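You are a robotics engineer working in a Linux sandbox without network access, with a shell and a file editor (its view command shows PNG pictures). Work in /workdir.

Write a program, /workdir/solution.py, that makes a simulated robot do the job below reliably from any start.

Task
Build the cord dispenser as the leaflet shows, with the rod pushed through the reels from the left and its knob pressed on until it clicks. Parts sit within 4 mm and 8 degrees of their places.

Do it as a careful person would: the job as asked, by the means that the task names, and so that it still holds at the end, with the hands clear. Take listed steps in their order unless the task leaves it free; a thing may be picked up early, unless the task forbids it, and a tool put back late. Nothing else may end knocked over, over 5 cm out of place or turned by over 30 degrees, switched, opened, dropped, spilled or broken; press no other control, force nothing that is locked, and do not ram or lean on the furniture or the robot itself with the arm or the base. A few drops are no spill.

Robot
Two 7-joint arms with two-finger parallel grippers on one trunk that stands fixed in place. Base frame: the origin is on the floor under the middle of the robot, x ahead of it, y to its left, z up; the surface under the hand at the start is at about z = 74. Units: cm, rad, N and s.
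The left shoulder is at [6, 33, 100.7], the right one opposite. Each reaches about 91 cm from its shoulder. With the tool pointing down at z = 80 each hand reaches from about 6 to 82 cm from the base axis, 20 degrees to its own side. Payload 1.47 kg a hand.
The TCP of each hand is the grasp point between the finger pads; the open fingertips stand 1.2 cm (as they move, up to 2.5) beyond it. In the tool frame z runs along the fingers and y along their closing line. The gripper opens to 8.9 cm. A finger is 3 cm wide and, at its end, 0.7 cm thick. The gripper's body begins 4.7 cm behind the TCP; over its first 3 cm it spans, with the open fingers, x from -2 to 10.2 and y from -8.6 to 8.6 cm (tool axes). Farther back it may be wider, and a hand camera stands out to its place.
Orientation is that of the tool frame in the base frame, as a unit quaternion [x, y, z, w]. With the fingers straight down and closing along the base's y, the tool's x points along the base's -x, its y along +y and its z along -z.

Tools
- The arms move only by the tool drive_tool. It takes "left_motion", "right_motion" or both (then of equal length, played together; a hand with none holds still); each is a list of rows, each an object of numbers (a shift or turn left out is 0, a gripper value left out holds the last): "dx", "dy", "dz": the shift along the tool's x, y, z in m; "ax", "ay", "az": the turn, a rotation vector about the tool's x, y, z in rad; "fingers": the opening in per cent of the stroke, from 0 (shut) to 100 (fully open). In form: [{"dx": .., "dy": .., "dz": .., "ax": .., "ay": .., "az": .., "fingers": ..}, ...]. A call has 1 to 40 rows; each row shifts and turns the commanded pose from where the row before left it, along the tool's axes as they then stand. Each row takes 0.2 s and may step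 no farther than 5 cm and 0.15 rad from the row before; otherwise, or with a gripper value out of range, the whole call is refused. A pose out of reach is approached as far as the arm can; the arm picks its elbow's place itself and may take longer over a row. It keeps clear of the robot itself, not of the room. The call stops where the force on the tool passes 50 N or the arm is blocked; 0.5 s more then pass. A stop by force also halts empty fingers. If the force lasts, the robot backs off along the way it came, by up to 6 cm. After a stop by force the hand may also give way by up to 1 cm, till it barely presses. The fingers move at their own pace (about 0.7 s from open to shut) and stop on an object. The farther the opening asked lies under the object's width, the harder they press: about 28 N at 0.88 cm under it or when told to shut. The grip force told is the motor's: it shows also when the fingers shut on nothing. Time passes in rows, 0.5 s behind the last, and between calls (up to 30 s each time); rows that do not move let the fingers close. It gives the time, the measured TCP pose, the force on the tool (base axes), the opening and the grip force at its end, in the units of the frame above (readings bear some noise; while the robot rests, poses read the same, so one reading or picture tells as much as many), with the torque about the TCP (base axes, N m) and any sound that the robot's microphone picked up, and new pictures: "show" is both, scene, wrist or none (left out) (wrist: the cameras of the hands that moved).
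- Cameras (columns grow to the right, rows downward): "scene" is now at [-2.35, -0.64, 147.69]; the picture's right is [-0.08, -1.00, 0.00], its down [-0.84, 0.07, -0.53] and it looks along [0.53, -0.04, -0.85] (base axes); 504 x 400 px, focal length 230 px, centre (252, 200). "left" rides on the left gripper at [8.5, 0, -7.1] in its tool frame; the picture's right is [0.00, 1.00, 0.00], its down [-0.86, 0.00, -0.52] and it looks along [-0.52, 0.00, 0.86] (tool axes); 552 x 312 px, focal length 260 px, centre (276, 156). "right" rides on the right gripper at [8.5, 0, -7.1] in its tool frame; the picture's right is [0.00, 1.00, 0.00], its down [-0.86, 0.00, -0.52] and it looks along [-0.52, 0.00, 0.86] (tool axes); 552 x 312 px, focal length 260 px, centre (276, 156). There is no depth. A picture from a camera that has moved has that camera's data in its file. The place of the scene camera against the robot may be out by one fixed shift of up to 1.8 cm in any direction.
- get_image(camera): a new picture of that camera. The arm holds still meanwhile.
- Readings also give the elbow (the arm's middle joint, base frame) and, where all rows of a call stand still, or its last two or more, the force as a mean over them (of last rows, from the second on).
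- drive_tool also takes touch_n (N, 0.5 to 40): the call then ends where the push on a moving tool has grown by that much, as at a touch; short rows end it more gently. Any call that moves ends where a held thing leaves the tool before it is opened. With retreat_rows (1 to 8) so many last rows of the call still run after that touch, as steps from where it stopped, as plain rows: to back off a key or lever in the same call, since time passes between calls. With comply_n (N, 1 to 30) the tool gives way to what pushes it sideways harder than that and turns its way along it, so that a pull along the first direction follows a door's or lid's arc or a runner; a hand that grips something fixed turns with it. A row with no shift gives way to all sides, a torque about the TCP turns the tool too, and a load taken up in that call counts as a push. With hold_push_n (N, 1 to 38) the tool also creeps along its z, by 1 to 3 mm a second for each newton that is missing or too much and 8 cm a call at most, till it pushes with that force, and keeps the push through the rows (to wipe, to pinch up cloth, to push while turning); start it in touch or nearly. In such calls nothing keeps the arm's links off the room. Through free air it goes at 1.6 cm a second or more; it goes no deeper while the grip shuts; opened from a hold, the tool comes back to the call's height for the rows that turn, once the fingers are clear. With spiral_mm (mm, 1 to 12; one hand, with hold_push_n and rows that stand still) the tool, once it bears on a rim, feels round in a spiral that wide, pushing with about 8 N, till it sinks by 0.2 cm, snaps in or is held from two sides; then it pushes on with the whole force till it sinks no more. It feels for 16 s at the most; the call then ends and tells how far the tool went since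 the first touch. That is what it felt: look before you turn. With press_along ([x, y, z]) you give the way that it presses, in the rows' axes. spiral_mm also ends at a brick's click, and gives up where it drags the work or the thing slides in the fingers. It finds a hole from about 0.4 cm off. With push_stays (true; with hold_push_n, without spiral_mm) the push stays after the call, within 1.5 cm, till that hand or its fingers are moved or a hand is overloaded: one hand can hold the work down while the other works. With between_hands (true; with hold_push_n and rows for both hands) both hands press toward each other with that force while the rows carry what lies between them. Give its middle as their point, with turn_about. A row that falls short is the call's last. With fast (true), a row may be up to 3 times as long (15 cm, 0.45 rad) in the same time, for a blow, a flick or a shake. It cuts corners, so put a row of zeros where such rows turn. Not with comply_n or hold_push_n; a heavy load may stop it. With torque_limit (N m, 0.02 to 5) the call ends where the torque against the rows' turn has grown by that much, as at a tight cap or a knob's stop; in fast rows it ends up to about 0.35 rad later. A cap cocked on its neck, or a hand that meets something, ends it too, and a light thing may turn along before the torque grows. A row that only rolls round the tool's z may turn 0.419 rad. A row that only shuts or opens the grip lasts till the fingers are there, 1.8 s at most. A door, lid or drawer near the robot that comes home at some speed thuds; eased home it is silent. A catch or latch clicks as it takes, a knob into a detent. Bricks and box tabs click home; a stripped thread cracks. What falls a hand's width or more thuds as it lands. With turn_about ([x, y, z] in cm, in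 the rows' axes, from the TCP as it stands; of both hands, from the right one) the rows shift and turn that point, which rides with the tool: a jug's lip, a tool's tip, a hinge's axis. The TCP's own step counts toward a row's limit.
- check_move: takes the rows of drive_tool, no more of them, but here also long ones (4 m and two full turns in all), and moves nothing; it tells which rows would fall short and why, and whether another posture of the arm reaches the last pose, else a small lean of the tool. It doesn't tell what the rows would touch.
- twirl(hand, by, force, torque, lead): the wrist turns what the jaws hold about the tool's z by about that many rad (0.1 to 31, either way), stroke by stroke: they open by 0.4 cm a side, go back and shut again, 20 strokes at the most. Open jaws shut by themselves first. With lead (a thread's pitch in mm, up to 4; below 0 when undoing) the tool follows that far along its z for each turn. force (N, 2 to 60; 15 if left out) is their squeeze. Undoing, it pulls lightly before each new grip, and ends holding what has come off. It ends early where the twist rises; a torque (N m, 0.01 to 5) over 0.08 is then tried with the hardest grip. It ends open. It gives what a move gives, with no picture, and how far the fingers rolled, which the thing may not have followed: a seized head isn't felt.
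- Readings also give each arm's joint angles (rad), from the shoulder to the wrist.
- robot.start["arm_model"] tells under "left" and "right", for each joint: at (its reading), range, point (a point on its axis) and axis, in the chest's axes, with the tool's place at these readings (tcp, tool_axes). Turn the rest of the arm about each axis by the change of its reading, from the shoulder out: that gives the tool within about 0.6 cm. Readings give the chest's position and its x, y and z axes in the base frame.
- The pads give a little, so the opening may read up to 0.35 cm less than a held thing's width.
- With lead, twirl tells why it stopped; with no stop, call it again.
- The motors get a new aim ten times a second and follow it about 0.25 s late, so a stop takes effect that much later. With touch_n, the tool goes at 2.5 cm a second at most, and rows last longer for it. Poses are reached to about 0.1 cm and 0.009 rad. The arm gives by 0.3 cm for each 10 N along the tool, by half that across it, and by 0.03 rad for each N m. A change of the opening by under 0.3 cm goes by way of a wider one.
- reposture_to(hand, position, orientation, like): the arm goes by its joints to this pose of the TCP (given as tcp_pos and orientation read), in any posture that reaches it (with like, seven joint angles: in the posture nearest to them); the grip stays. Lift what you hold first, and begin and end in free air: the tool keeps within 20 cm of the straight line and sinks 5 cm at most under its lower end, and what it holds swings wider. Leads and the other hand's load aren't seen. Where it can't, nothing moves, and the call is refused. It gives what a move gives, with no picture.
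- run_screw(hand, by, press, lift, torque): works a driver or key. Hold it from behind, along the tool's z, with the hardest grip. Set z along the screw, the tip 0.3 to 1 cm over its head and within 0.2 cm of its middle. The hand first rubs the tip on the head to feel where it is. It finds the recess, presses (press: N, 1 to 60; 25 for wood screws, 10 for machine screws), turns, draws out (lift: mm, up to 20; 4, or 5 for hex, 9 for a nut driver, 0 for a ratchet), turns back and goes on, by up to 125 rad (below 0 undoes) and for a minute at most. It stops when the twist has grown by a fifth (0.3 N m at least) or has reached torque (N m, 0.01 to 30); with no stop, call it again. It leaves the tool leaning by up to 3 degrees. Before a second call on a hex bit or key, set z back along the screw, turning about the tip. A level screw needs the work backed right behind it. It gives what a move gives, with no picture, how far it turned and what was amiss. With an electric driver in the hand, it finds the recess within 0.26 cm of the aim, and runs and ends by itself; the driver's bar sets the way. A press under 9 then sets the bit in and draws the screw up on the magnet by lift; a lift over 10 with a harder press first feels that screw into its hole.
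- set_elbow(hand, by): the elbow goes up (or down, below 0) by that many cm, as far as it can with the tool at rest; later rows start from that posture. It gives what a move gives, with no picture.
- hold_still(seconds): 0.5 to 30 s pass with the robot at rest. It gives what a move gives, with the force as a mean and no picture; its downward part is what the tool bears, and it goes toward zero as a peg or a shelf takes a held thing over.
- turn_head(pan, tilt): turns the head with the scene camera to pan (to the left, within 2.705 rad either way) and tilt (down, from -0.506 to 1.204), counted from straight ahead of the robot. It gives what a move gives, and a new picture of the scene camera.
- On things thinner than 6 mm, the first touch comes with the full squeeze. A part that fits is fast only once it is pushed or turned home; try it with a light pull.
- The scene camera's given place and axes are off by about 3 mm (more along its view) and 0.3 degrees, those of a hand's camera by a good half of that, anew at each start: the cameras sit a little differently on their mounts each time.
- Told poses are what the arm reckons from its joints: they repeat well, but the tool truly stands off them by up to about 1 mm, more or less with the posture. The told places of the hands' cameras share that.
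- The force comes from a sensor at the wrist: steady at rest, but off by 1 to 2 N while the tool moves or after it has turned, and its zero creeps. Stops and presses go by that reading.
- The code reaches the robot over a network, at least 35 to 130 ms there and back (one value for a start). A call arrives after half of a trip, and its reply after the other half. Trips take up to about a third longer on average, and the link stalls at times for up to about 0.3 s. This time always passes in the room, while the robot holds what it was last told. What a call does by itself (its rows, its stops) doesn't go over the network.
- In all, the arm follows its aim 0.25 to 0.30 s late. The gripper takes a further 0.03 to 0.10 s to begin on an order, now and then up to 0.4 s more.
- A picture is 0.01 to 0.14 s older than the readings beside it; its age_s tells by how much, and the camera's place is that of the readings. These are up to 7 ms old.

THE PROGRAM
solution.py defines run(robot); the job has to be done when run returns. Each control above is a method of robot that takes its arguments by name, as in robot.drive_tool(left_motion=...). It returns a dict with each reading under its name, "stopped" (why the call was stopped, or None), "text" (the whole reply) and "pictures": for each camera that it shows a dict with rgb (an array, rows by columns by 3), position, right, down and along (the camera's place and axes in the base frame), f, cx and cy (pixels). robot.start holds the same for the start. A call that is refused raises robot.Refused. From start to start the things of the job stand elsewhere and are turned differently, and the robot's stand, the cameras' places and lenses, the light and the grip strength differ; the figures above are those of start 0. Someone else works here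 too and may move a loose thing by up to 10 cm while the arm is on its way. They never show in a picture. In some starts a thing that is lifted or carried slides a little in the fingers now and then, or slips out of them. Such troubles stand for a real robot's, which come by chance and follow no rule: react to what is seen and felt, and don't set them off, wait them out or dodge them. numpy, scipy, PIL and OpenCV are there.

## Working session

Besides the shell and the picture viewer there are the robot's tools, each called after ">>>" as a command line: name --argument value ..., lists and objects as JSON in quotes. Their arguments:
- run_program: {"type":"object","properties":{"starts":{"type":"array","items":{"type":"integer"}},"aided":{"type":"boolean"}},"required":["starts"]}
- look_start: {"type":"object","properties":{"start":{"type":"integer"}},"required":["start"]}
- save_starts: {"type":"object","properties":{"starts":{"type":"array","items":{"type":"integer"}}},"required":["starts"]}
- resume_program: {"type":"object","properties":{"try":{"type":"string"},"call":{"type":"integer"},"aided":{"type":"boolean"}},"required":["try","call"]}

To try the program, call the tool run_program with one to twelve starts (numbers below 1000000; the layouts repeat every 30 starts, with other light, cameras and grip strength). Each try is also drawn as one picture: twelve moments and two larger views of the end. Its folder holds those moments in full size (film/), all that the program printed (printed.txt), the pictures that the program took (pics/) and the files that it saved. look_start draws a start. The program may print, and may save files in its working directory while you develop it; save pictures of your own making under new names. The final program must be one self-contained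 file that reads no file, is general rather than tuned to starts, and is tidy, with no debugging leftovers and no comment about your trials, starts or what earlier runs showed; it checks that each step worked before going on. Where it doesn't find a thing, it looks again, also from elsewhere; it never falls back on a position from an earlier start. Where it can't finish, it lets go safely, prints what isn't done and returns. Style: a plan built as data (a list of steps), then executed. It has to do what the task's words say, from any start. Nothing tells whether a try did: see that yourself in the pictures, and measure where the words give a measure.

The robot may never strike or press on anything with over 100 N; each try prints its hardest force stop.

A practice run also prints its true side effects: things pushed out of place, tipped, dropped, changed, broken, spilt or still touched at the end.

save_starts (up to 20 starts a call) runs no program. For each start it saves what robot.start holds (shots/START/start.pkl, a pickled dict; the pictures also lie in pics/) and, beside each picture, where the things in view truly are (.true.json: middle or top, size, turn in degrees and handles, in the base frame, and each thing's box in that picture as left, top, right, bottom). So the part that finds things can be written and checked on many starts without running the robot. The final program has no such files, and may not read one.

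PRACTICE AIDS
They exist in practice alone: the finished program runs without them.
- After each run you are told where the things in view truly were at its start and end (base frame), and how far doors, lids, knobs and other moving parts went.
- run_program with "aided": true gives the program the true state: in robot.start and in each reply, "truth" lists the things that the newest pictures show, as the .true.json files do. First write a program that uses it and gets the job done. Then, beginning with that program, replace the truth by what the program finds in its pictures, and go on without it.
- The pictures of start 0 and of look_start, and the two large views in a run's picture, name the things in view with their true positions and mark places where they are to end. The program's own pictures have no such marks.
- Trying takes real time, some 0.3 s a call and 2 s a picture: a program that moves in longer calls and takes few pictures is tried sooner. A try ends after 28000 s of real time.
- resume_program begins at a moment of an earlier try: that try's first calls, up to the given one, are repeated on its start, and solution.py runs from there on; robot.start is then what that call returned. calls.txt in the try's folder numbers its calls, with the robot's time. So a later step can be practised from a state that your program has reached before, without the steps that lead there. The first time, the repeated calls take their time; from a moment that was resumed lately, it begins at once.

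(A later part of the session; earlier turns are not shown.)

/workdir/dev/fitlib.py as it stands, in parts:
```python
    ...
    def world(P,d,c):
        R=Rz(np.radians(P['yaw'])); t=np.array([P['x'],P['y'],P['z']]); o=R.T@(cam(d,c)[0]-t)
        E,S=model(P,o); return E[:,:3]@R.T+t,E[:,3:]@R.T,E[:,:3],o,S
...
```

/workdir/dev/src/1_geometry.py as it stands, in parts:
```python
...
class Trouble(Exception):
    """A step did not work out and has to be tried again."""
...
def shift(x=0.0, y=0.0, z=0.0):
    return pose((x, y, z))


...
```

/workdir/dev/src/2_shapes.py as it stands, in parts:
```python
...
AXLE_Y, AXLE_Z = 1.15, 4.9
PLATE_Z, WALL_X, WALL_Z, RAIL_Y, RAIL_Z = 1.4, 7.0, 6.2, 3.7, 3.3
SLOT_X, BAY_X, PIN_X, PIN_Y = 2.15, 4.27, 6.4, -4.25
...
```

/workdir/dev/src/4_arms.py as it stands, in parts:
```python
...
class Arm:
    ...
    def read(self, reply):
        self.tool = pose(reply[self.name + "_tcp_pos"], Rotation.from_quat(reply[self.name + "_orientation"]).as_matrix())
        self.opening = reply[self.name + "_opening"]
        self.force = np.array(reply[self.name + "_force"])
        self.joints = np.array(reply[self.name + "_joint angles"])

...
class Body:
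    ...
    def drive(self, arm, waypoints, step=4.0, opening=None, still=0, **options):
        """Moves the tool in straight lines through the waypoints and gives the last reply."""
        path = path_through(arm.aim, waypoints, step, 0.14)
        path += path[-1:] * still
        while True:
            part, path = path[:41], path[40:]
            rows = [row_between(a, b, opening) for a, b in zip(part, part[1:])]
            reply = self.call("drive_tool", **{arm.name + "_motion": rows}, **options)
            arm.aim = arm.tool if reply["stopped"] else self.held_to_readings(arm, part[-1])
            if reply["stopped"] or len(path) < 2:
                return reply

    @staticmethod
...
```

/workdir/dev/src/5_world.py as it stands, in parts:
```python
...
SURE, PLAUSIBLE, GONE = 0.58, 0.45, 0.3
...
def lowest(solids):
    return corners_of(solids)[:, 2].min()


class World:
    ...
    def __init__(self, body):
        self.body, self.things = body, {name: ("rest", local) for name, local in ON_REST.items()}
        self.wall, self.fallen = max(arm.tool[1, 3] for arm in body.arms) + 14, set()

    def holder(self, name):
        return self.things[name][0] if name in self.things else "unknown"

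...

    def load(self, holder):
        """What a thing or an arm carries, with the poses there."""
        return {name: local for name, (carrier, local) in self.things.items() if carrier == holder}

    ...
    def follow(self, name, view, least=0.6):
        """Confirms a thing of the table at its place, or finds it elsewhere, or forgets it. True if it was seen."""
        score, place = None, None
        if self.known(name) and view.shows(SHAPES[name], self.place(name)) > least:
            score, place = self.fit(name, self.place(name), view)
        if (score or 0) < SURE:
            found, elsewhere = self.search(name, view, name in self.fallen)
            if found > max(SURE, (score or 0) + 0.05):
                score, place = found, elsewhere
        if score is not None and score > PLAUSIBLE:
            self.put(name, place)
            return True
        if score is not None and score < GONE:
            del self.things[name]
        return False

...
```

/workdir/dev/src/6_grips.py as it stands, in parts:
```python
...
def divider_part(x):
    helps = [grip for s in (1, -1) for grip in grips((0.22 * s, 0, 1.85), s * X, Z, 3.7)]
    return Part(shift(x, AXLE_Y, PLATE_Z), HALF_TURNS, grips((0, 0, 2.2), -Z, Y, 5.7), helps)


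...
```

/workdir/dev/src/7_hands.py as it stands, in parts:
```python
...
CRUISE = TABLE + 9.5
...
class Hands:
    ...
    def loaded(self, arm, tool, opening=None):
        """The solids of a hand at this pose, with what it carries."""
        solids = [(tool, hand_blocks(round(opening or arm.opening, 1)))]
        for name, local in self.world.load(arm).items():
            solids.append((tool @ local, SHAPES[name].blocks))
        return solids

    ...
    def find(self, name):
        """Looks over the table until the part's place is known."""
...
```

```bash
cd /workdir && cat dev/src/7_hands.py
```

```text
# ---------------------------------------------------------------- looking, picking and passing

Way = collections.namedtuple("Way", "likeness picker pick fitter grip")

CRUISE = TABLE + 9.5
HOVER = 8.0


def wide(grip):
    return min(grip.width + 2.2, STROKE)


class Hands:
    """Gets parts from the table into the right grip."""

    def __init__(self, robot):
        self.body = Body(robot)
        self.world = World(self.body)
        self.grip = {}

    def loaded(self, arm, tool, opening=None):
        """The solids of a hand at this pose, with what it carries."""
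        solids = [(tool, hand_blocks(round(opening or arm.opening, 1)))]
        for name, local in self.world.load(arm).items():
            solids.append((tool @ local, SHAPES[name].blocks))
        return solids

    def route(self, arm, goal, joints, opening):
        """Waypoints to the goal that pass over everything, the wrist turning the way that its joints allow."""
        held = list(self.world.load(arm))
        other = self.body.other(arm)
        count = int(max(gap(arm.aim, goal) / 7, np.abs(joints - arm.joints).max() / 0.3)) + 1
        shares = np.arange(count + 1) / count
        plain = [pose(blend(arm.aim, goal, s)[:3, 3], arm.chain(arm.joints + s * (joints - arm.joints))[0][:3, :3])
                 for s in shares]
        plain[0], plain[-1] = arm.aim, goal
        routes = []
        for retreat in (0, 5, 10, 16):
            tools, rooms = [], [2.0]
            for share, tool in zip(shares, plain):
                inward = unit((36 - tool[0, 3], 6 * arm.side - tool[1, 3], 0.1))
                tool = pose(inward * retreat * min(1, 2 * np.sin(PI * share))) @ tool
                tool = shift(z=max(0, CRUISE - lowest(self.loaded(arm, tool, opening)))) @ tool
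                tools.append(tool)
                if 0 < share < 1:
                    solids = self.loaded(arm, tool, opening)
                    rooms += [self.world.room(solids, held), separation(solids, self.loaded(other, other.tool)) - 1]
            routes.append((min(rooms), tools))
            if min(rooms) > 1.5:
                break
        return max(routes, key=lambda route: route[0])[1]

    def travel(self, arm, goal, opening=None, **options):
        """Goes to a pose in free air and arrives with the elbow up."""
        joints = arm.solve(goal)
        if joints is None:
            raise Trouble(f"a pose is out of the {arm.name} hand's reach")
        if gap(arm.aim, goal) > 3 or np.abs(joints - arm.joints).max() > 0.5:
            route = self.route(arm, goal, joints, opening)
            self.body.drive(arm, route, opening=opening)
            above = arm.solve(route[-1])
            if above is not None and (np.abs(above - arm.joints).max() > 0.45 or gap(arm.tool, route[-1]) > 1):
                self.body.reposture(arm, route[-1], above)
        return self.body.move(arm, goal, opening=opening, still=1, **options)

    def park(self, arm):
        goal = shift(36, 21 if arm.side > 0 else -30, TABLE + 24) @ turn(Z, -arm.side * PI / 2) @ DOWN
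        if gap(arm.tool, goal) > 2 and not self.world.load(arm):
            self.travel(arm, goal, STROKE)

    def look(self, arm, reply=None):
        """The view of a hand's camera, from the reply of a move or from a new picture."""
        reply = reply or self.body.call("get_image", camera=arm.name)
        return self.world.view(arm, reply["pictures"][arm.name])

    def overview(self, arm, x, y):
        """Looks straight down on the table round this point."""
        tool = shift(x + 3.6, y, TABLE + 27) @ DOWN @ turn(Y, 0.54)
        if arm.solve(tool) is None:
            tool = shift(x - 3.6, y, TABLE + 27) @ turn(Z, PI) @ DOWN @ turn(Y, 0.54)
        return self.travel(arm, tool, STROKE, show="wrist")

    def survey(self):
        """Calibrates the hand cameras and finds everything on the table."""
        start, views = self.body.robot.start, []
        for arm in self.body.arms:
            arm.mount = camera_on_fingers([start["pictures"][arm.name]], arm.opening)[0]
            views.append(self.look(arm, start))
        for view in views:
            self.world.observe(view)
        leaflet = find_leaflet(views, self.world.solids())
        if leaflet is not None:
            self.world.put("leaflet", leaflet)
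            for name in self.world.load(None):
                if name != "leaflet" and SHAPES["leaflet"].blocks[0].distance(
                        apply(inverse(leaflet), self.world.place(name)[None, :3, 3] + Z)) < 0:
                    del self.world.things[name]
        middle = self.world.place("base")[0, 3] - 5 if self.world.known("base") else 44
        for arm in self.body.arms:
            reply = self.overview(arm, np.clip(middle, 38, 56), 17 if arm.side > 0 else -21)
            arm.mount = camera_on_fingers([start["pictures"][arm.name], reply["pictures"][arm.name]], arm.opening)[0]
            self.world.observe(self.look(arm, reply))
        for name in PARTS:
            self.find(name)

    def find(self, name):
        """Looks over the table until the part's place is known."""
        for x, y in ((42, 14), (42, -16), (56, 14), (56, -16), (32, 8), (34, -12), (46, -34), (46, 0)):
            if self.world.known(name):
                return
            arm = self.body.left if y > 0 else self.body.right
            if not self.world.load(arm):
                self.park(self.body.other(arm))
                self.world.observe(self.look(arm, self.overview(arm, x, y)))
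        if not self.world.known(name):
            raise Trouble(f"the {name} is nowhere to be seen")

    def pick_posture(self, arm, name, place, grip):
        """The room round the hand and its wrist's angle on taking a part that lies at place; None where it can't."""
        tool = place @ grip.tool
        if tool[2, 2] > -0.85 or lowest([(tool, hand_blocks(grip.width))]) < TABLE + 0.05:
            return None
        room = self.world.room([(shift(z=up) @ tool, hand_blocks(wide(grip))) for up in (0, 3, HOVER)], [name])
        if room < 0.1:
            return None
        low, high = arm.solve(tool), arm.solve(shift(z=HOVER) @ tool)
        return None if low is None or high is None or np.abs(low - high).max() > 1 else (room, low[6])

    def fit_posture(self, arm, name, grip, base):
        """The same for seating a part in the base."""
        tool = base @ PARTS[name].seat @ grip.tool
        joints = arm.solve(tool)
        room = self.world.room([(tool, hand_blocks(grip.width))], [name, "base"])
        return None if joints is None or room < 0.1 or arm.side * tool[1, 2] > 0.2 else (room, joints[6])

    def choose_way(self, name, base):
        """The least awkward way to get a part into a grip that seats it, by one hand or else by both."""
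        part, place = PARTS[name], self.world.place(name)
        fits = [(arm, grip, posture) for arm in self.body.arms for grip in part.grips
                if (posture := self.fit_posture(arm, name, grip, base))]
        direct = [(arm, grip, arm, grip, posture) for arm, grip, posture in fits]
        passed = [(self.body.other(arm), help, arm, grip, posture) for arm, grip, posture in fits
                  for help in part.helps if self.meeting_axes(arm, grip, help) is not None]
        for options in (direct, passed):
            ways = []
            for (picker, pick, fitter, grip, (fit_room, fit_wrist)), likeness in itertools.product(options, part.likenesses):
                if posture := self.pick_posture(picker, name, place @ likeness, pick):
                    room, wrist = posture
                    cost = (3 / min(room, 2.5) + 1 / min(fit_room, 2.5) + 0.2 * (abs(wrist) + abs(fit_wrist))
                            + 0.2 * abs(wrist - fit_wrist) * (picker is fitter) - 0.03 * picker.side * place[1, 3])
                    ways.append((cost, Way(likeness, picker, pick, fitter, grip)))
            if ways:
                return min(ways, key=lambda way: way[0])[1]
        raise Trouble(f"there is no way to take hold of the {name}")

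    def sight(self, name, view):
        """Measures a part on the table or on the rest. False if the view does not show it."""
        world = self.world
        seen = world.observe(view)
        if world.holder(name) == "rest" and world.known(name):
            score, place = world.fit(name, world.place(name), view, ON_TABLE * (0.1, 0.1, 1, 1, 1, 0.1))
            if (score or 0) > PLAUSIBLE:
                world.put(name, place, "rest")
                return True
        return name in seen

    def descend(self, arm, goal, **options):
        """A straight move that ends at an unexpected touch and backs off from it."""
        start = arm.aim
        reply = self.body.drive(arm, [goal], step=0.5, still=1, touch_n=5, **options)
        if reply["stopped"]:
            self.body.drive(arm, [start])
            raise Trouble(f"the {arm.name} hand met something on its way")
        return reply

    def close_on(self, arm, name, grip, way_out):
        self.body.set_fingers(arm, 0)
        if not -0.75 < arm.opening - grip.width < 0.35:
            self.body.set_fingers(arm, wide(grip))
            self.body.drive(arm, [way_out])
            raise Trouble(f"the fingers did not close on the {name}")
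        self.world.things[name], self.grip[name] = (arm, inverse(grip.tool)), grip

    def pick(self, name, way):
        """Takes a part up. False if it was not lying as thought, so that the way has to be chosen anew."""
        arm, world = way.picker, self.world
        self.park(self.body.other(arm))
        world.put(name, world.place(name) @ way.likeness, world.holder(name))
        thought = world.place(name)
        reply = self.travel(arm, shift(z=HOVER) @ thought @ way.pick.tool, wide(way.pick), show="wrist")
        if not self.sight(name, self.look(arm, reply)):
            raise Trouble(f"the {name} is not where it was")
        if not alike(world.place(name), thought, 1.2, 0.2) or not self.pick_posture(arm, name, world.place(name), way.pick):
            return False
        thought = world.place(name)
        goal = thought @ way.pick.tool
        self.body.move(arm, shift(z=HOVER - 2) @ goal)
        score, place = world.fit(name, thought, self.look(arm, self.descend(arm, goal, show="wrist")))
        if (score or 0) < GONE or not alike(place, thought, 0.5, 0.1):
            self.body.move(arm, shift(z=HOVER) @ goal)
            return False
        self.close_on(arm, name, way.pick, shift(z=HOVER) @ goal)
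        reply = self.body.drive(arm, [shift(z=5) @ arm.aim], step=1.5, still=1, show="wrist")
        self.check_held(arm, name, self.look(arm, reply))
        return True

    def check_held(self, arm, name, view):
        """Measures how a part sits in the fingers, where it may have slid or turned since the last look."""
        world, before = self.world, self.world.place(name)

        def tried(x, z, pitch):
            guess = arm.tool @ shift(x, 0, z) @ turn(Y, pitch) @ world.things[name][1]
            score, place = world.fit(name, guess, view, IN_FINGERS, arm.tool[:3, :3], (3, 2, 1.5))
            change = np.linalg.norm(apply(place, SHAPES[name].middle) - apply(before, SHAPES[name].middle))
            return (score or 0) - 0.04 * change - 0.1 * np.linalg.norm(turn_between(before, place)), place

        if arm.opening > self.grip[name].width - 0.8:
            score, place = tried(0, 0, 0)
            if score < SURE + 0.1 or not alike(place, before, 0.15, 0.025):
                starts = itertools.product((-0.5, 0, 0.5), (-0.4, 0, 0.35, 0.7, 1.1, 1.5), (-0.15, 0, 0.15))
                score, place = max((tried(*start) for start in starts), key=lambda item: item[0])
            if score > GONE:
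                return world.put(name, place, arm)
        raise Trouble(f"the {name} has slipped")

    def meeting_axes(self, taker, grip, help):
        """The part's turn at which two hands in these grips lean toward each other; None if they would clash."""
        if separation([(grip.tool, hand_blocks(wide(grip)))], [(help.tool, hand_blocks(wide(help)))]) < 0.1:
            return None
        taking, giving = grip.tool[:3, 2], help.tool[:3, 2]
        down, left = unit(taking + giving), unit(giving - taking) * taker.side
        return turn(X, 0.26 * taker.side) @ inverse(pose(axes=np.column_stack([np.cross(left, -down), left, -down])))

    def meeting_place(self, name, way):
        """A low place over a free patch of the table where both hands can hold the part."""
        axes = self.meeting_axes(way.fitter, way.grip, way.pick)
        things = corners_of(self.world.solids([name]))

        def cost(spot):
            free = np.linalg.norm(things[:, :2] - spot[:2], axis=1).min()
            return 0.3 * np.hypot(spot[0] - 44, spot[1] + 10 * way.fitter.side) - min(free, 9) + spot[2]

        spots = itertools.product(range(36, 61, 4), range(-22, 23, 4), TABLE + np.array([11, 14, 17, 20]))
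        for spot in sorted(spots, key=cost):
            place = pose(spot) @ axes
            holds = ((way.picker, place @ way.pick.tool), (way.fitter, place @ way.grip.tool))
            poses = [(arm, tool @ shift(z=back)) for arm, tool in holds for back in (0, -HOVER)]
            hands = [(tool, hand_blocks(STROKE)) for _, tool in poses]
            if (min(self.world.room(hands, [name]), lowest(hands) - TABLE) > 2.5
                    and all(arm.solve(tool) is not None for arm, tool in poses)):
                return place
        raise Trouble(f"there is no room to pass the {name} on")

    def pass_on(self, name, way):
        """Hands a part over in the air."""
        giver, taker, world = way.picker, way.fitter, self.world
        reply = self.travel(giver, self.meeting_place(name, way) @ way.pick.tool, show="wrist")
        self.check_held(giver, name, self.look(giver, reply))
        reply = self.travel(taker, world.place(name) @ way.grip.tool @ shift(z=-HOVER), wide(way.grip), show="wrist")
        for back in (-3.0, 0.0):
            score, place = world.fit(name, world.place(name), self.look(taker, reply), LOOSE * 0.3)
            if (score or 0) < PLAUSIBLE:
                raise Trouble(f"the {taker.name} hand does not see the {name}")
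            world.put(name, place, giver)
            reply = self.descend(taker, place @ way.grip.tool @ shift(z=back), show="wrist" if back else "none")
        self.close_on(taker, name, way.grip, taker.aim @ shift(z=-HOVER))
        self.body.set_fingers(giver, wide(way.pick))
        self.body.move(giver, giver.aim @ shift(z=-HOVER))
        self.park(giver)

    def fetch(self, name, base):
        """Gets a part into a grip that seats it in the base at that pose, and gives the arm."""
        for _ in range(4):
            self.find(name)
            way = self.choose_way(name, base)
            if self.pick(name, way):
                if way.fitter is not way.picker:
                    self.pass_on(name, way)
                return way.fitter
        raise Trouble(f"the {name} does not stay where it is seen")

    def let_go(self, arm, name, holder, spread=1.2):
        """Opens the fingers a little, leaves the part with its new holder and draws the hand back."""
        self.world.put(name, self.world.place(name), holder)
        self.body.set_fingers(arm, min(self.grip[name].width + spread, STROKE))
        return self.body.move(arm, shift(z=HOVER) @ arm.aim, step=2.5, still=1, show="wrist")
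```

```bash
cd /workdir && cat dev/src/8_job.py dev/hooks.py dev/build.sh
```

```text
# ---------------------------------------------------------------- the job

def upright_on_table(place):
    return shift(*place[:2, 3], TABLE) @ turn(Z, heading(place))


class Job(Hands):
    """The steps of the leaflet."""

    def base_spot(self):
        """A free place where the base faces the robot and both hands have room along its axle."""
        world, now = self.world, upright_on_table(self.world.place("base"))
        strokes = [box((-29, 0), both(3.5, AXLE_Y), (3.4, 12)), box((0, 20), both(9, AXLE_Y), (3.4, 12)),
                   box(both(16), both(9, AXLE_Y), (7, 16))]

        def cost(place):
            return (gap(place, now) + 0.5 * np.hypot(place[0, 3] - 47, place[1, 3])
                    + 12 * abs(wrap(heading(place) + PI / 2)))

        spots = [shift(now[0, 3] + x, now[1, 3] + y, TABLE) @ turn(Z, yaw - PI / 2)
                 for x in range(-8, 9, 2) for y in range(-10, 11, 2) for yaw in (0, -0.2, 0.2)]
        spots = sorted(spots, key=cost)
        if abs(wrap(heading(now) + PI / 2)) < 0.3:
            spots.insert(0, now)
        for margin in (3.0, 1.5, 0.4):
            for place in spots:
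                if (place[1, 3] < world.wall - 33
                        and separation([(place, SHAPES["base"].blocks[:3])], world.solids(["base"])) > margin
                        and separation([(place, strokes)], world.solids(["base", *ON_REST])) > 0.2):
                    return place
        raise Trouble("there is no free place for the base")

    def set_base(self, name):
        """Turns the base so that its pins face the robot."""
        self.find(name)
        spot = self.base_spot()
        if alike(spot, self.world.place(name), 0.5, 0.05):
            return
        arm = self.fetch(name, spot)
        reply = self.travel(arm, shift(z=4) @ spot @ self.grip[name].tool, show="wrist")
        view = self.look(arm, reply)
        self.check_held(arm, name, view)
        self.world.observe(view)
        goal = self.base_spot() @ inverse(self.world.things[name][1])
        self.body.move(arm, shift(z=3.5) @ goal)
        self.body.drive(arm, [shift(z=-0.6) @ goal], step=0.3, touch_n=4)
        view = self.look(arm, self.let_go(arm, name, None, 2))
        self.world.put(name, upright_on_table(self.world.place(name)))
        if name not in self.world.observe(view):
            raise Trouble("the base is not seen standing on the table")

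    def tool_for(self, name, offset):
        """The tool's pose that puts the held part at its seat, shifted by offset along the base's axes."""
        return self.world.place("base") @ pose(offset) @ PARTS[name].seat @ inverse(self.world.things[name][1])

    def measure(self, arm, name, reply):
        """Measures the held part and the base in one picture, and gives the part's offset from its seat."""
        view = self.look(arm, reply)
        self.check_held(arm, name, view)
        if not self.world.follow("base", view, 0.2):
            raise Trouble("the base is not where it was")
        return self.offset(name)

    def offset(self, name):
        return (inverse(self.world.place("base")) @ self.world.place(name))[:3, 3] - PARTS[name].seat[:3, 3]

    def line_up(self, arm, name, far, near):
        """Brings the held part by sight to just before its seat."""
        for _ in range(3):
            before = self.world.place("base")
            self.measure(arm, name, self.travel(arm, self.tool_for(name, far), show="wrist"))
            if alike(self.world.place("base"), before, 1.0, 0.1):
                break
        for _ in range(3):
            self.measure(arm, name, self.descend(arm, self.tool_for(name, near), show="wrist"))
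            if alike(arm.tool, self.tool_for(name, near), 0.12, 0.015):
                break

    def check_seated(self, name, view):
        """Confirms that a part sits at its place in the base."""
        world = self.world
        world.follow("base", view, 0.2)
        if not world.known("base"):
            raise Trouble("the base is not where it was")
        score, place = world.fit(name, world.place("base") @ PARTS[name].seat, view, LOOSE * 0.3)
        world.put(name, place, "base")
        if (score or 0) < PLAUSIBLE or np.linalg.norm(self.offset(name)) > 0.4:
            raise Trouble(f"the {name} is not seen in its place")

    def lower_in(self, name, entry, spread):
        """Lowers a part into its seat from above; entry is the height over the seat at which it first meets the base."""
        arm = self.fetch(name, self.world.place("base"))
        self.line_up(arm, name, (entry + 3.5) * Z, (entry + 0.5) * Z)
        self.body.move(arm, self.tool_for(name, (entry + 0.4) * Z))
        reply = self.body.drive(arm, [self.tool_for(name, -0.4 * Z)], step=0.25, touch_n=5, show="wrist")
        if self.measure(arm, name, reply)[2] > 0.3:
            raise Trouble(f"the {name} does not go down")
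        self.check_seated(name, self.look(arm, self.let_go(arm, name, "base", spread)))

    def start_rod(self, name):
        """Feeds the rod through the left wall and the first reels, as far as the fingers on its shaft allow."""
        arm = self.fetch(name, self.world.place("base") @ shift(-8))
        self.line_up(arm, name, -(ROD_LENGTH + 3) * X, -(ROD_LENGTH + 0.6) * X)
        self.body.move(arm, self.tool_for(name, -(ROD_LENGTH + 0.4) * X))
        for left in (13.5, 8.0):
            reply = self.body.drive(arm, [self.tool_for(name, -left * X)], step=0.4, still=1, touch_n=10, show="wrist")
            if self.measure(arm, name, reply)[0] < -left - 0.6:
                raise Trouble("the rod does not go in")
        view = self.look(arm, self.let_go(arm, name, "base", 1.5))
        self.world.follow("base", view, 0.2)
        self.world.put(name, self.world.fit(name, self.world.place(name), view, LOOSE * 0.3)[1], "base")

    def behind_head(self, out):
        """The pose at which the shut fingers touch the rod's head while the rod stands out by that much."""
        tips = (-WALL_X - KNOB_LENGTH - 1.5 - out, AXLE_Y, AXLE_Z - 1.2)
        return self.world.place("base") @ grips(tips, -Z, Y, 0, [1])[0].tool

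    def push_rod(self, name):
        """Pushes the rod home by its head."""
        arm, out = self.body.left, -self.offset(name)[0]
        self.travel(arm, shift(z=5) @ self.behind_head(out + 1.2), 0)
        self.descend(arm, self.behind_head(out + 1.2))
        reply = self.body.drive(arm, [self.behind_head(-0.1)], step=0.5, still=1, touch_n=15, show="wrist")
        self.check_seated(name, self.look(arm, reply))

    def press_knob(self, name):
        """Presses the knob on against the left hand, which backs the rod's head."""
        arm = self.fetch(name, self.world.place("base"))
        backer = self.body.other(arm)
        self.travel(backer, shift(z=5) @ self.behind_head(1), 0)
        self.world.follow("base", self.look(backer, self.descend(backer, self.behind_head(1), show="wrist")), 0.2)
        self.body.drive(backer, [self.behind_head(0)], step=0.3, touch_n=10)
        self.line_up(arm, name, 4.5 * X, 2.2 * X)
        self.body.move(arm, self.tool_for(name, 2.0 * X))
        for depth in (1.0, 0.6, 0.3, 0.0, -0.3, -0.6):
            reply = self.body.drive(arm, [self.tool_for(name, depth * X)], step=0.2, still=2, touch_n=30)
            if "click" in reply["text"]:
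                break
        self.measure(arm, name, None)
        view = self.look(arm, self.let_go(arm, name, "base", 1.5))
        self.body.move(backer, self.behind_head(1.5), shift(z=HOVER) @ self.behind_head(1.5))
        self.check_seated(name, view)

    def finish(self):
        for arm in self.body.arms:
            self.park(arm)


Step = collections.namedtuple("Step", "outcome action arguments")

PLAN = [
    Step("parts found", Job.survey, ()),
    Step("base standing with its pins toward the robot", Job.set_base, ("base",)),
    Step("first divider in its slot", Job.lower_in, ("first divider", 1.9, 1.2)),
    Step("second divider in its slot", Job.lower_in, ("second divider", 1.9, 1.2)),
    Step("red reel in the left bay", Job.lower_in, ("red reel", 4.4, 1.2)),
    Step("yellow reel in the middle bay", Job.lower_in, ("yellow reel", 3.3, 1.2)),
    Step("blue reel in the right bay", Job.lower_in, ("blue reel", 4.4, 1.2)),
    Step("rod started from the left", Job.start_rod, ("rod",)),
    Step("rod pushed through", Job.push_rod, ("rod",)),
    Step("knob clicked on", Job.press_knob, ("knob",)),
    Step("comb on its pins", Job.lower_in, ("comb", 1.8, 0.7)),
    Step("hands clear", Job.finish, ()),
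]


def run(robot):
    job = Job(robot)
    for step in PLAN:
        try:
            step.action(job, *step.arguments)
        except Trouble as trouble:
            print("Not done:", step.outcome, "-", trouble)
            return


# ======================= development hooks
import time, pickle, sys, traceback
np.set_printoptions(precision=2, suppress=True, linewidth=200)
_LOG = open('dev.log', 'w'); _S = dict(n=0, job=None, truth={}, t=0, pic=0, views=[], calls=[], raw=[])
_NM = {'base': 'dispenser base', 'red reel': 'red cord reel', 'yellow reel': 'yellow cord reel', 'blue reel': 'blue cord reel', 'comb': 'cord comb',
       'rest': 'parts rest', 'knob': 'rod knob', 'rod': 'reel rod', 'first divider': 'divider', 'second divider': 'divider',
       'yellow case': 'yellow sample case', 'green case': 'green sample case'}
def _log(*a):
    print(*a, file=_LOG, flush=True)
def _err(name, place):
    ts = [t for t in _S['truth'] if t['name'] == _NM.get(name)]
    if not ts: return ''
    m = apply(place, SHAPES[name].middle); e = min((m - t['centre'] for t in ts), key=np.linalg.norm)
    return f' err{e}'
_call = Body.call
def call(self, control, **k):
    t0 = time.time(); r = _call(self, control, **k); _S['n'] += 1
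    if r.get('pictures') and 'truth' in r: _S['truth'] = r['truth']
    h = k.get('hand') or k.get('camera') or ('left' if 'left_motion' in k else 'right')
    rows = k.get(h + '_motion', [])
    opts = {a: b for a, b in k.items() if 'motion' not in a and a not in ('position', 'orientation', 'like', 'hand')}
    if h == 'scene': h = 'left'
    arm = self.left if h == 'left' else self.right
    _log(f"#{_S['n']} t{r['time_s']:.1f} {control[:5]} {h[0]} n{len(rows)} {opts} p{arm.tool[:3,3]} F{arm.force} o{arm.opening} g{r[h+'_grasp_force']} q3={arm.joints[2]:.2f} q7={arm.joints[6]:.2f}",
         'STOP ' + r['stopped'][:90] if r['stopped'] else '', [l for l in r['text'].split('\n') if any(w in l for w in ('sound', 'click', 'thud', 'heard'))] or '')
    _S['calls'].append((control, opts, {a: b for a, b in r.items() if a != 'pictures'}))
    return r
Body.call = call
_fit = World.fit
def fit(self, name, guess, view, *a, **k):
    s, p = _fit(self, name, guess, view, *a, **k)
    view.fits.append((name, s, p))
    if not _S.get('searching') and not _S.get('holding') and (name == _S.get('part') or name == 'base' or (s or 0) < 0.5):
        _log(f"    fit {name} {'None' if s is None else round(s, 2)} moved {p[:3,3]-guess[:3,3]} rot {np.degrees(guess[:3,:3] @ turn_between(guess, p))}{_err(name, p)}")
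    return s, p
World.fit = fit
_search = World.search
def search(self, name, view, *a, **k):
    _S['searching'] = True; r = _search(self, name, view, *a, **k); _S['searching'] = False
    if r[0] > 0.4: _log(f"    search {name} {r[0]:.2f} at {r[1][:3,3]}{_err(name, r[1])}")
    return r
World.search = search
def _flush():
    for n, v in _S['views']:
        im = cv2.resize(v.rgb, None, fx=2, fy=2, interpolation=cv2.INTER_CUBIC); best = {}
        for name, s, p in v.fits:
            if (s or 0) >= best.get(name, (-1,))[0]: best[name] = (s or 0, p)
        for name, (s, p) in best.items():
            rows = visible_edges(SHAPES[name], p, v, [(q, SHAPES[o].blocks) for o, (t, q) in best.items() if o != name and t > 0.45])
            for x, y in (v.project(apply(p, rows[:, :3])) + 0.5) * 2: im[int(y), int(x)] = im[int(y) - 1, int(x)] = (0, 255, 0) if s > 0.45 else (255, 0, 255)
        im = np.ascontiguousarray(im[::-1, ::-1]); cv2.putText(im, str(n), (5, 25), 0, 0.9, (255, 0, 0), 2)
        cv2.imwrite(f'ov_{n:03d}.jpg', im[..., ::-1], [cv2.IMWRITE_JPEG_QUALITY, 88])
    _S['views'] = []
_view = World.view
def view(self, arm, picture):
    v = _view(self, arm, picture); v.fits = []; _S['pic'] += 1; _S['views'].append((_S['pic'], v)); _log(f"  view {_S['pic']} {arm.name}")
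    _S['raw'].append(dict(n=_S['pic'], arm=arm.name, picture=dict(picture), mount=arm.mount, arms={a.name: (a.tool, a.opening) for a in self.body.arms}, truth=_S['truth'],
                          things={k: (h.name if isinstance(h, Arm) else h, l) for k, (h, l) in self.things.items()}))
    if len(_S['views']) > 3:
        keep = _S['views'][-2:]; _S['views'] = _S['views'][:-2]; _flush(); _S['views'] = keep
    return v
World.view = view
_held = Hands.check_held
def check_held(self, arm, name, view):
    before = self.world.things[name][1]; _S['holding'] = True; n0 = len(view.fits)
    try: _held(self, arm, name, view)
    finally:
        _S['holding'] = False; now = self.world.things[name][1]; fits = view.fits[n0:]; place = self.world.place(name); m = SHAPES[name].middle
        s = [f[1] or 0 for f in fits if alike(f[2], place, 1e-6, 1e-6)]
        del view.fits[n0:]; view.fits.append((name, (s or [0])[0], place)); nom = inverse(self.grip[name].tool)
        _log(f"    held {name} {np.round(s[:1], 2)} first {(fits[0][1] or 0) if fits else -1:.2f} tries {len(fits)} moved {apply(now, m) - apply(before, m)} from nominal {apply(now, m) - apply(nom, m)} rot {np.degrees(nom[:3,:3] @ turn_between(nom, now))}{_err(name, place)}")
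Hands.check_held = check_held
_offset = Job.offset
def offset(self, name):
    o = _offset(self, name); seat = self.world.place('base') @ PARTS[name].seat
    _log(f"    offset {name} {o} rot {np.degrees(PARTS[name].seat[:3,:3] @ turn_between(seat, self.world.place(name)))}"); return o
Job.offset = offset
def _trace(cls, fn):
    f = getattr(cls, fn)
    def g(self, *a, **k):
        t0 = time.process_time(); _log(f"> {fn}", *[x for x in a if isinstance(x, str)])
        if fn == 'fetch': _S['part'] = a[0]
        try: r = f(self, *a, **k)
        except Trouble as e: _log(f"< {fn} TROUBLE {e}"); raise
        if fn == 'choose_way': _log(f"  way {r.picker.name}->{r.fitter.name} cpu {time.process_time()-t0:.1f}")
        return r
    setattr(cls, fn, g)
for _fn in ('fetch', 'choose_way', 'pick', 'pass_on', 'let_go'): _trace(Hands, _fn)
for _fn in ('line_up', 'check_seated'): _trace(Job, _fn)
_run = run
def run(robot):
    t0 = time.time(); _S['truth'] = robot.start.get('truth', [])
    try: _run(robot)
    except Exception: _log(traceback.format_exc()); raise
    finally:
        _flush(); pickle.dump(_S['raw'], open('views.pkl', 'wb')); pickle.dump(_S['calls'], open('calls.pkl', 'wb')); print('calls', _S['n'], 'views', _S['pic'], 'real', round(time.time() - t0), 'cpu', round(time.process_time()))
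#!/bin/bash
# build.sh [extra files...]
cd /workdir && cat dev/src/*.py "$@" > solution.py && python -c "import ast;ast.parse(open('/workdir/solution.py').read())" && wc -l solution.py
```

```bash
cd /workdir && sed -i 's/return Part(shift(x, AXLE_Y, PLATE_Z), HALF_TURNS, grips((0, 0, 2.2), -Z, Y, 5.7), helps)/return Part(shift(x, AXLE_Y, SLOT_Z), HALF_TURNS, grips((0, 0, 2.2), -Z, Y, 5.7), helps)/' dev/src/6_grips.py && sed -i 's/^PLATE_Z, WALL_X, WALL_Z, RAIL_Y, RAIL_Z = 1.4, 7.0, 6.2, 3.7, 3.3/PLATE_Z, SLOT_Z, WALL_X, WALL_Z, RAIL_Y, RAIL_Z = 1.4, 1.55, 7.0, 6.2, 3.7, 3.3/' dev/src/2_shapes.py && dev/build.sh dev/hooks.py
```

```text
1422 solution.py
```

>>> run_program --starts '[0]' --aided true

```text
start 0: the program ran to its end; ended at 40 s after 16 calls; force stops 0; side effects: none; picture: runs/010_start0/film.png
truly, at the start (base frame, cm): dispenser base middle [53.6, -3.4, 77.1], turned 90.0 degrees; divider middle [42.1, 25.4, 76.6], turned -93.0 degrees; divider middle [41.7, 18.4, 76.6], turned -93.0 degrees; red cord reel middle [34.4, -35.7, 75.5], turned -68.0 degrees; yellow cord reel middle [44.5, -20.8, 75.5], turned -84.0 degrees; blue cord reel middle [37.7, -11.2, 75.5], turned -90.0 degrees; reel rod middle [48.0, 22.7, 76.7], turned -3.0 degrees; cord comb middle [30.4, 0.9, 75.5], turned 109.0 degrees; rod knob middle [55.9, -22.0, 75.1], turned -111.0 degrees; parts rest middle [44.2, 21.8, 75.4], turned -93.0 degrees; yellow sample case middle [45.0, -42.5, 74.8], turned -6.0 degrees; green sample case middle [57.0, -49.5, 74.8], turned 5.0 degrees; leaflet middle [78.2, 2.7, 87.3], turned -84.0 degrees
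truly, at the end (base frame, cm): dispenser base middle [53.8, -3.5, 77.1], turned 91.0 degrees; divider middle [42.1, 25.4, 76.6], turned -93.0 degrees; divider middle [41.7, 18.4, 76.6], turned -93.0 degrees; red cord reel middle [34.4, -35.7, 75.5], turned -68.0 degrees; yellow cord reel middle [44.5, -20.8, 75.5], turned -84.0 degrees; blue cord reel middle [37.7, -11.2, 75.5], turned -90.0 degrees; reel rod middle [48.0, 22.7, 76.7], turned -3.0 degrees; cord comb middle [30.4, 0.9, 75.5], turned 109.0 degrees; rod knob middle [55.9, -22.0, 75.1], turned -111.0 degrees; leaflet middle [78.2, 2.7, 87.3], turned -84.0 degrees; parts rest middle [44.2, 21.8, 75.4], turned -93.0 degrees; yellow sample case middle [45.0, -42.5, 74.8], turned -6.0 degrees
truly, parts that move: brown mailer left inner wall turns from 90 (shut) to 0 (open) degrees: 0 at the start, 0 to 0 on the way, 0 at the end
Not done: base standing with its pins toward the robot - the base has slipped
calls 16 views 8 real 48 cpu 4
```

```bash
cd /workdir && cat runs/010_start0/dev.log | cut -c1-230; ls runs/010_start0
```

```text
  view 1 left
  view 2 right
    search base 0.76 at [53.62 -3.51 73.9 ] err[ 0.03 -0.11 -0.03]
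    search blue reel 0.83 at [ 37.6  -11.13  75.51] err[-0.1   0.07  0.01]
    search rest 0.71 at [44.11 21.83 73.95] err[-0.09  0.03 -1.05]
    search knob 0.58 at [74.76 15.09 74.  ] err[18.86 37.09  0.  ]
    fit base 0.77 moved [0.1  0.35 0.06] rot [0.07 0.06 0.13] err[0.13 0.23 0.03]
    search yellow reel 0.96 at [ 44.44 -20.69  75.5 ] err[-0.06  0.11  0.  ]
    search yellow case 0.79 at [ 44.95 -42.38  73.86] err[-0.05  0.12 -0.09]
    search green case 0.57 at [ 56.74 -49.42  73.88] err[-0.26  0.07 -0.07]
    search knob 0.82 at [ 55.9  -21.91  74.  ] err[ 0.    0.09 -0.  ]
#1 t3.9 drive l n7 {} p[ 52.36  17.03 100.92] F[ 0.5 -0.2  0.4] o8.87 g0.0 q3=-0.32 q7=-2.96  
#2 t4.9 drive l n2 {'show': 'wrist'} p[ 52.34  17.03 100.98] F[ 0.6 -0.3  0.5] o8.87 g0.0 q3=-0.32 q7=-2.96  
  view 3 left
    fit base 0.85 moved [-0.22 -0.31 -0.03] rot [ 0.03 -0.02  0.44] err[-0.09 -0.08  0.01]
    search comb 0.88 at [30.28  0.87 73.93] err[-0.12 -0.03 -0.07]
#3 t7.5 drive r n8 {} p[ 52.35 -20.91 101.06] F[ 0.4 -0.5  0.3] o8.87 g0.1 q3=-0.43 q7=-3.06  
#4 t8.5 drive r n2 {'show': 'wrist'} p[ 52.32 -21.   100.99] F[ 0.5 -0.4  0.4] o8.87 g0.0 q3=-0.44 q7=-3.06  
  view 4 right
    fit base 0.84 moved [0.15 0.39 0.08] rot [ 0.02 -0.04 -0.66] err[0.06 0.31 0.09]
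    search red reel 0.87 at [ 34.45 -35.42  75.5 ] err[0.05 0.28 0.  ]
    search green case 0.58 at [ 57.14 -49.33  73.89] err[ 0.14  0.17 -0.06]
    search rest 0.58 at [ 43.36 -57.37  73.97] err[ -0.84 -79.17  -1.03]
> fetch base
> choose_way base
  way right->right cpu 0.0
> pick base
#5 t17.8 drive l n40 {} p[36.01 20.99 98.01] F[ 0.3 -0.1 -0.2] o8.87 g0.0 q3=-0.16 q7=2.03  
#6 t18.8 drive l n2 {} p[35.99 20.98 98.01] F[ 0.2 -0.1  0. ] o8.87 g0.0 q3=-0.16 q7=2.03  
#7 t22.4 drive r n15 {} p[52.57 -3.17 85.53] F[ 0.9 -0.5 -1.1] o8.87 g0.0 q3=-0.58 q7=-1.21  
#8 t23.9 repos r n0 {} p[52.51 -3.08 85.56] F[ 0.5 -0.5 -1.3] o8.87 g0.0 q3=0.02 q7=-0.99  
#9 t24.9 drive r n2 {'show': 'wrist'} p[52.5  -3.09 85.52] F[ 0.5 -1.  -1.3] o8.87 g0.1 q3=0.02 q7=-0.99  
  view 5 right
    fit base 0.85 moved [-0.03 -0.27  0.06] rot [ 0.15 -0.03  0.16] err[0.04 0.03 0.15]
#10 t26.0 drive r n1 {} p[52.47 -3.35 83.67] F[ 0.8 -0.6 -1.1] o8.87 g0.1 q3=0.02 q7=-1.00  
#11 t29.2 drive r n13 {'touch_n': 5, 'show': 'wrist'} p[52.47 -3.34 77.58] F[-0.1  0.1 -0.1] o8.87 g0.0 q3=0.02 q7=-0.99  
  view 6 right
    fit base 0.69 moved [ 0.05 -0.06  0.03] rot [ 0.08 -0.07  0.06] err[ 0.08 -0.04  0.18]
#12 t31.3 drive r n2 {} p[52.48 -3.37 77.61] F[-0.4 -0.7  0.9] o7.41 g28.1 q3=0.03 q7=-1.00  
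#13 t33.0 drive r n5 {'show': 'wrist'} p[52.48 -3.38 82.6 ] F[ 0.1 -0.2 -3.7] o7.41 g27.6 q3=0.03 q7=-1.00  
  view 7 right
    held base [0.69] first 0.69 tries 1 moved [-0.06  0.   -0.05] from nominal [-0.06  0.   -0.05] rot [ 0.2  -0.23  0.12] err[ 0.03 -0.04  0.19]
#14 t34.9 drive r n35 {} p[52.71 -3.28 86.91] F[ 0.   0.3 -0.3] o0.0 g22.5 q3=0.00 q7=-0.71 STOP stopped in row 7 (right hand): the held thing left the tool; the commanded pose is now the 
#15 t38.9 repos r n0 {} p[54.82 -3.14 86.83] F[-0.2  0.   0. ] o0.0 g23.1 q3=-0.02 q7=2.11  
#16 t40.1 drive r n3 {'show': 'wrist'} p[54.84 -3.08 81.55] F[ 0.  -0.3 -0.2] o0.0 g22.9 q3=-0.02 q7=2.11  
  view 8 right
    held base [] first -1.00 tries 0 moved [0. 0. 0.] from nominal [-0.06  0.   -0.05] rot [ 0.2  -0.23  0.12] err[-0.11  0.48  4.14]
calls.pkl
calls.txt
dev.log
film
film.png
ov_001.jpg
ov_002.jpg
ov_003.jpg
ov_004.jpg
ov_005.jpg
ov_006.jpg
ov_007.jpg
ov_008.jpg
pics
printed.txt
solution.py
views.pkl
```

```bash
cd /workdir && python - <<'E'
import re
def sub(f, a, b, n=1):
    s = open(f).read(); assert s.count(a) >= 1, (f, a); open(f, 'w').write(s.replace(a, b) if n == 0 else s.replace(a, b, n))
sub('dev/src/4_arms.py', """            if reply["stopped"] or len(path) < 2:
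                return reply
""", """            if "left the tool" in (reply["stopped"] or ""):
                raise Trouble(f"the part slipped out of the {arm.name} hand")
            if reply["stopped"] or len(path) < 2:
                return reply
""")
sub('dev/src/5_world.py', "self.wall, self.fallen = max(arm.tool[1, 3] for arm in body.arms) + 14, set()",
    "self.wall, self.fallen, self.last_seen = max(arm.tool[1, 3] for arm in body.arms) + 14, set(), {}")
sub('dev/src/5_world.py', """    def load(self, holder):""", """    def forget(self, name):
        self.last_seen[name] = self.place(name)[:2, 3]
        del self.things[name]

    def load(self, holder):""")
sub('dev/src/5_world.py', """        if score is not None and score < GONE:
            del self.things[name]""", """        if score is not None and score < GONE:
            self.forget(name)""")
sub('dev/src/7_hands.py', """        for x, y in ((42, 14), (42, -16), (56, 14), (56, -16), (32, 8), (34, -12), (46, -34), (46, 0)):
""", """        spots = [(42, 14), (42, -16), (56, 14), (56, -16), (32, 8), (34, -12), (46, -34), (46, 0)]
        if name in self.world.last_seen:
            spots.insert(0, np.clip(self.world.last_seen[name], (32, -40), (60, 20)))
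        for x, y in spots:
""")
sub('dev/src/7_hands.py', """        if arm.opening > self.grip[name].width - 0.8:
            score, place = tried""", """        if self.holds(arm, name):
            score, place = tried""")
sub('dev/src/7_hands.py', """    def check_held(self, arm, name, view):""", """    def holds(self, arm, name):
        return -0.75 < arm.opening - self.grip[name].width < 0.35

    def check_held(self, arm, name, view):""")
sub('dev/src/7_hands.py', """        for _ in range(4):
            self.find(name)
""", """        if isinstance(self.world.holder(name), Arm):
            return self.world.holder(name)
        for _ in range(4):
            self.find(name)
""")
open('dev/src/7_hands.py', 'a').write('''
    def recover(self):
        """After trouble: notes what the fingers have lost and lifts both hands clear."""
        for arm in self.body.arms:
            for name in self.world.load(arm):
                if not self.holds(arm, name):
                    self.world.forget(name)
                    self.world.fallen.add(name)
            rise = CRUISE - lowest(self.loaded(arm, arm.tool))
            if rise > 0.5:
                self.body.drive(arm, [shift(z=rise) @ arm.aim], step=2)
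''')
sub('dev/src/8_job.py', """        try:
            step.action(job, *step.arguments)
        except Trouble as trouble:
            print("Not done:", step.outcome, "-", trouble)
            return
""", """        for attempt in range(4):
            try:
                if attempt:
                    job.recover()
                step.action(job, *step.arguments)
                break
            except Trouble as trouble:
                print(f"{step.outcome}: {trouble}")
        else:
            print("Not done:", step.outcome)
            return
""")
sub('dev/hooks.py', "for _fn in ('fetch', 'choose_way', 'pick', 'pass_on', 'let_go')", "for _fn in ('fetch', 'choose_way', 'pick', 'pass_on', 'let_go', 'recover')")
E
dev/build.sh dev/hooks.py
```

```text
1453 solution.py
```

>>> run_program --starts '[1,2]' --aided true

```text
start 1: the program ran to its end; ended at 63 s after 27 calls; force stops 0; side effects: none; picture: runs/011_start1/film.png
truly, at the start (base frame, cm): dispenser base middle [52.8, 0.4, 77.1], turned -48.0 degrees; divider middle [44.9, 29.1, 76.6], turned -129.0 degrees; divider middle [40.5, 23.6, 76.6], turned -129.0 degrees; red cord reel middle [37.9, -18.6, 75.5], turned 32.0 degrees; yellow cord reel middle [62.8, -17.0, 75.5], turned -77.0 degrees; blue cord reel middle [53.4, -18.5, 75.5], turned 63.0 degrees; reel rod middle [48.1, 23.5, 76.7], turned -39.0 degrees; cord comb middle [32.7, -1.7, 75.5], turned -79.0 degrees; rod knob middle [63.6, -24.4, 75.1], turned 42.0 degrees; parts rest middle [44.5, 24.9, 75.4], turned -129.0 degrees; yellow sample case middle [50.0, -42.5, 74.8], turned -6.0 degrees
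truly, at the end (base frame, cm): dispenser base middle [52.7, 0.5, 77.1], turned -90.0 degrees; divider middle [44.9, 29.1, 76.6], turned -129.0 degrees; divider middle [40.5, 23.6, 76.6], turned -129.0 degrees; red cord reel middle [37.9, -18.6, 75.5], turned 32.0 degrees; yellow cord reel middle [62.8, -17.0, 75.5], turned -77.0 degrees; blue cord reel middle [53.4, -18.5, 75.5], turned 63.0 degrees; reel rod middle [48.1, 23.5, 76.7], turned -39.0 degrees; cord comb middle [32.7, -1.7, 75.5], turned -79.0 degrees; rod knob middle [63.6, -24.4, 75.1], turned 42.0 degrees; parts rest middle [44.5, 24.9, 75.4], turned -129.0 degrees; yellow sample case middle [50.0, -42.5, 74.8], turned -6.0 degrees; brown mailer left inner wall middle [48.7, -53.6, 74.1], turned to 0.0 degrees (shut 90.0, open 0.0); brown mailer left wall top middle [48.7, -57.0, 74.1], turned to 0.0 degrees (shut 90.0, open 0.0); brown mailer left front ear middle [40.3, -61.6, 74.1], turned to -0.0 degrees (shut 90.0, open 0.0); brown mailer left outer wall middle [48.7, -60.5, 74.1], turned to -0.0 degrees (shut 90.0, open 0.0); leaflet middle [83.6, 2.5, 87.3], turned -85.0 degrees
truly, parts that move: brown mailer left inner wall turns from 90 (shut) to 0 (open) degrees: 0 at the start, 0 to 0 on the way, 0 at the end; brown mailer left wall top turns from 90 (shut) to 0 (open) degrees: 0 at the start, 0 to 0 on the way, 0 at the end; brown mailer left front ear turns from 90 (shut) to 0 (open) degrees: -0 at the start, -0 to -0 on the way, -0 at the end; brown mailer left outer wall turns from 90 (shut) to 0 (open) degrees: -0 at the start, -0 to -0 on the way, -0 at the end
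first divider in its slot: the first divider is not where it was
first divider in its slot: the first divider is not where it was
first divider in its slot: the first divider is not where it was
first divider in its slot: the first divider is not where it was
Not done: first divider in its slot
calls 27 views 13 real 64 cpu 7

start 2: the program ran to its end; ended at 65 s after 25 calls; force stops 0; side effects: none; picture: runs/011_start2/film.png
truly, at the start (base frame, cm): dispenser base middle [57.0, 4.6, 77.1], turned 25.0 degrees; divider middle [45.2, 28.8, 76.6], turned -117.0 degrees; divider middle [42.0, 22.5, 76.6], turned -117.0 degrees; red cord reel middle [44.3, -25.6, 75.5], turned -117.0 degrees; yellow cord reel middle [68.6, -18.3, 75.5], turned -126.0 degrees; blue cord reel middle [46.4, -8.9, 75.5], turned 81.0 degrees; reel rod middle [49.4, 23.9, 76.7], turned -27.0 degrees; cord comb middle [59.6, -14.9, 75.5], turned -70.0 degrees; rod knob middle [61.9, -33.4, 75.1], turned -180.0 degrees; parts rest middle [45.6, 24.6, 75.4], turned -117.0 degrees; yellow sample case middle [55.0, -37.5, 74.8], turned -6.0 degrees; brown mailer left inner wall middle [53.7, -48.6, 74.1], turned to 0.0 degrees (shut 90.0, open 0.0)
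truly, at the end (base frame, cm): dispenser base middle [56.9, 4.6, 77.1], turned -90.0 degrees; divider middle [45.2, 28.8, 76.6], turned -117.0 degrees; divider middle [42.0, 22.5, 76.6], turned -117.0 degrees; red cord reel middle [44.3, -25.6, 75.5], turned -117.0 degrees; yellow cord reel middle [68.6, -18.3, 75.5], turned -126.0 degrees; blue cord reel middle [46.4, -8.9, 75.5], turned 81.0 degrees; reel rod middle [49.4, 23.9, 76.7], turned -27.0 degrees; cord comb middle [59.6, -14.9, 75.5], turned -70.0 degrees; rod knob middle [61.9, -33.4, 75.1], turned -180.0 degrees; parts rest middle [45.6, 24.6, 75.4], turned -117.0 degrees; yellow sample case middle [55.0, -37.5, 74.8], turned -6.0 degrees; brown mailer left front ear middle [45.3, -56.6, 74.1], turned to -0.0 degrees (shut 90.0, open 0.0); brown mailer left outer wall middle [53.7, -55.5, 74.1], turned to -0.0 degrees (shut 90.0, open 0.0); green sample case middle [67.0, -44.5, 74.8], turned 5.0 degrees; leaflet middle [87.6, 6.8, 87.3], turned -97.0 degrees
truly, parts that move: brown mailer left inner wall turns from 90 (shut) to 0 (open) degrees: 0 at the start, 0 to 0 on the way, 0 at the end; brown mailer left wall top turns from 90 (shut) to 0 (open) degrees: 0 at the start, 0 to 0 on the way, 0 at the end; brown mailer left outer wall turns from 90 (shut) to 0 (open) degrees: -0 at the start, -0 to -0 on the way, -0 at the end; brown mailer left front ear turns from 90 (shut) to 0 (open) degrees: -0 at the start, -0 to -0 on the way, -0 at the end
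first divider in its slot: the first divider is not where it was
first divider in its slot: the first divider is not where it was
first divider in its slot: the first divider is not where it was
first divider in its slot: the first divider is not where it was
Not done: first divider in its slot
calls 25 views 13 real 60 cpu 6
```

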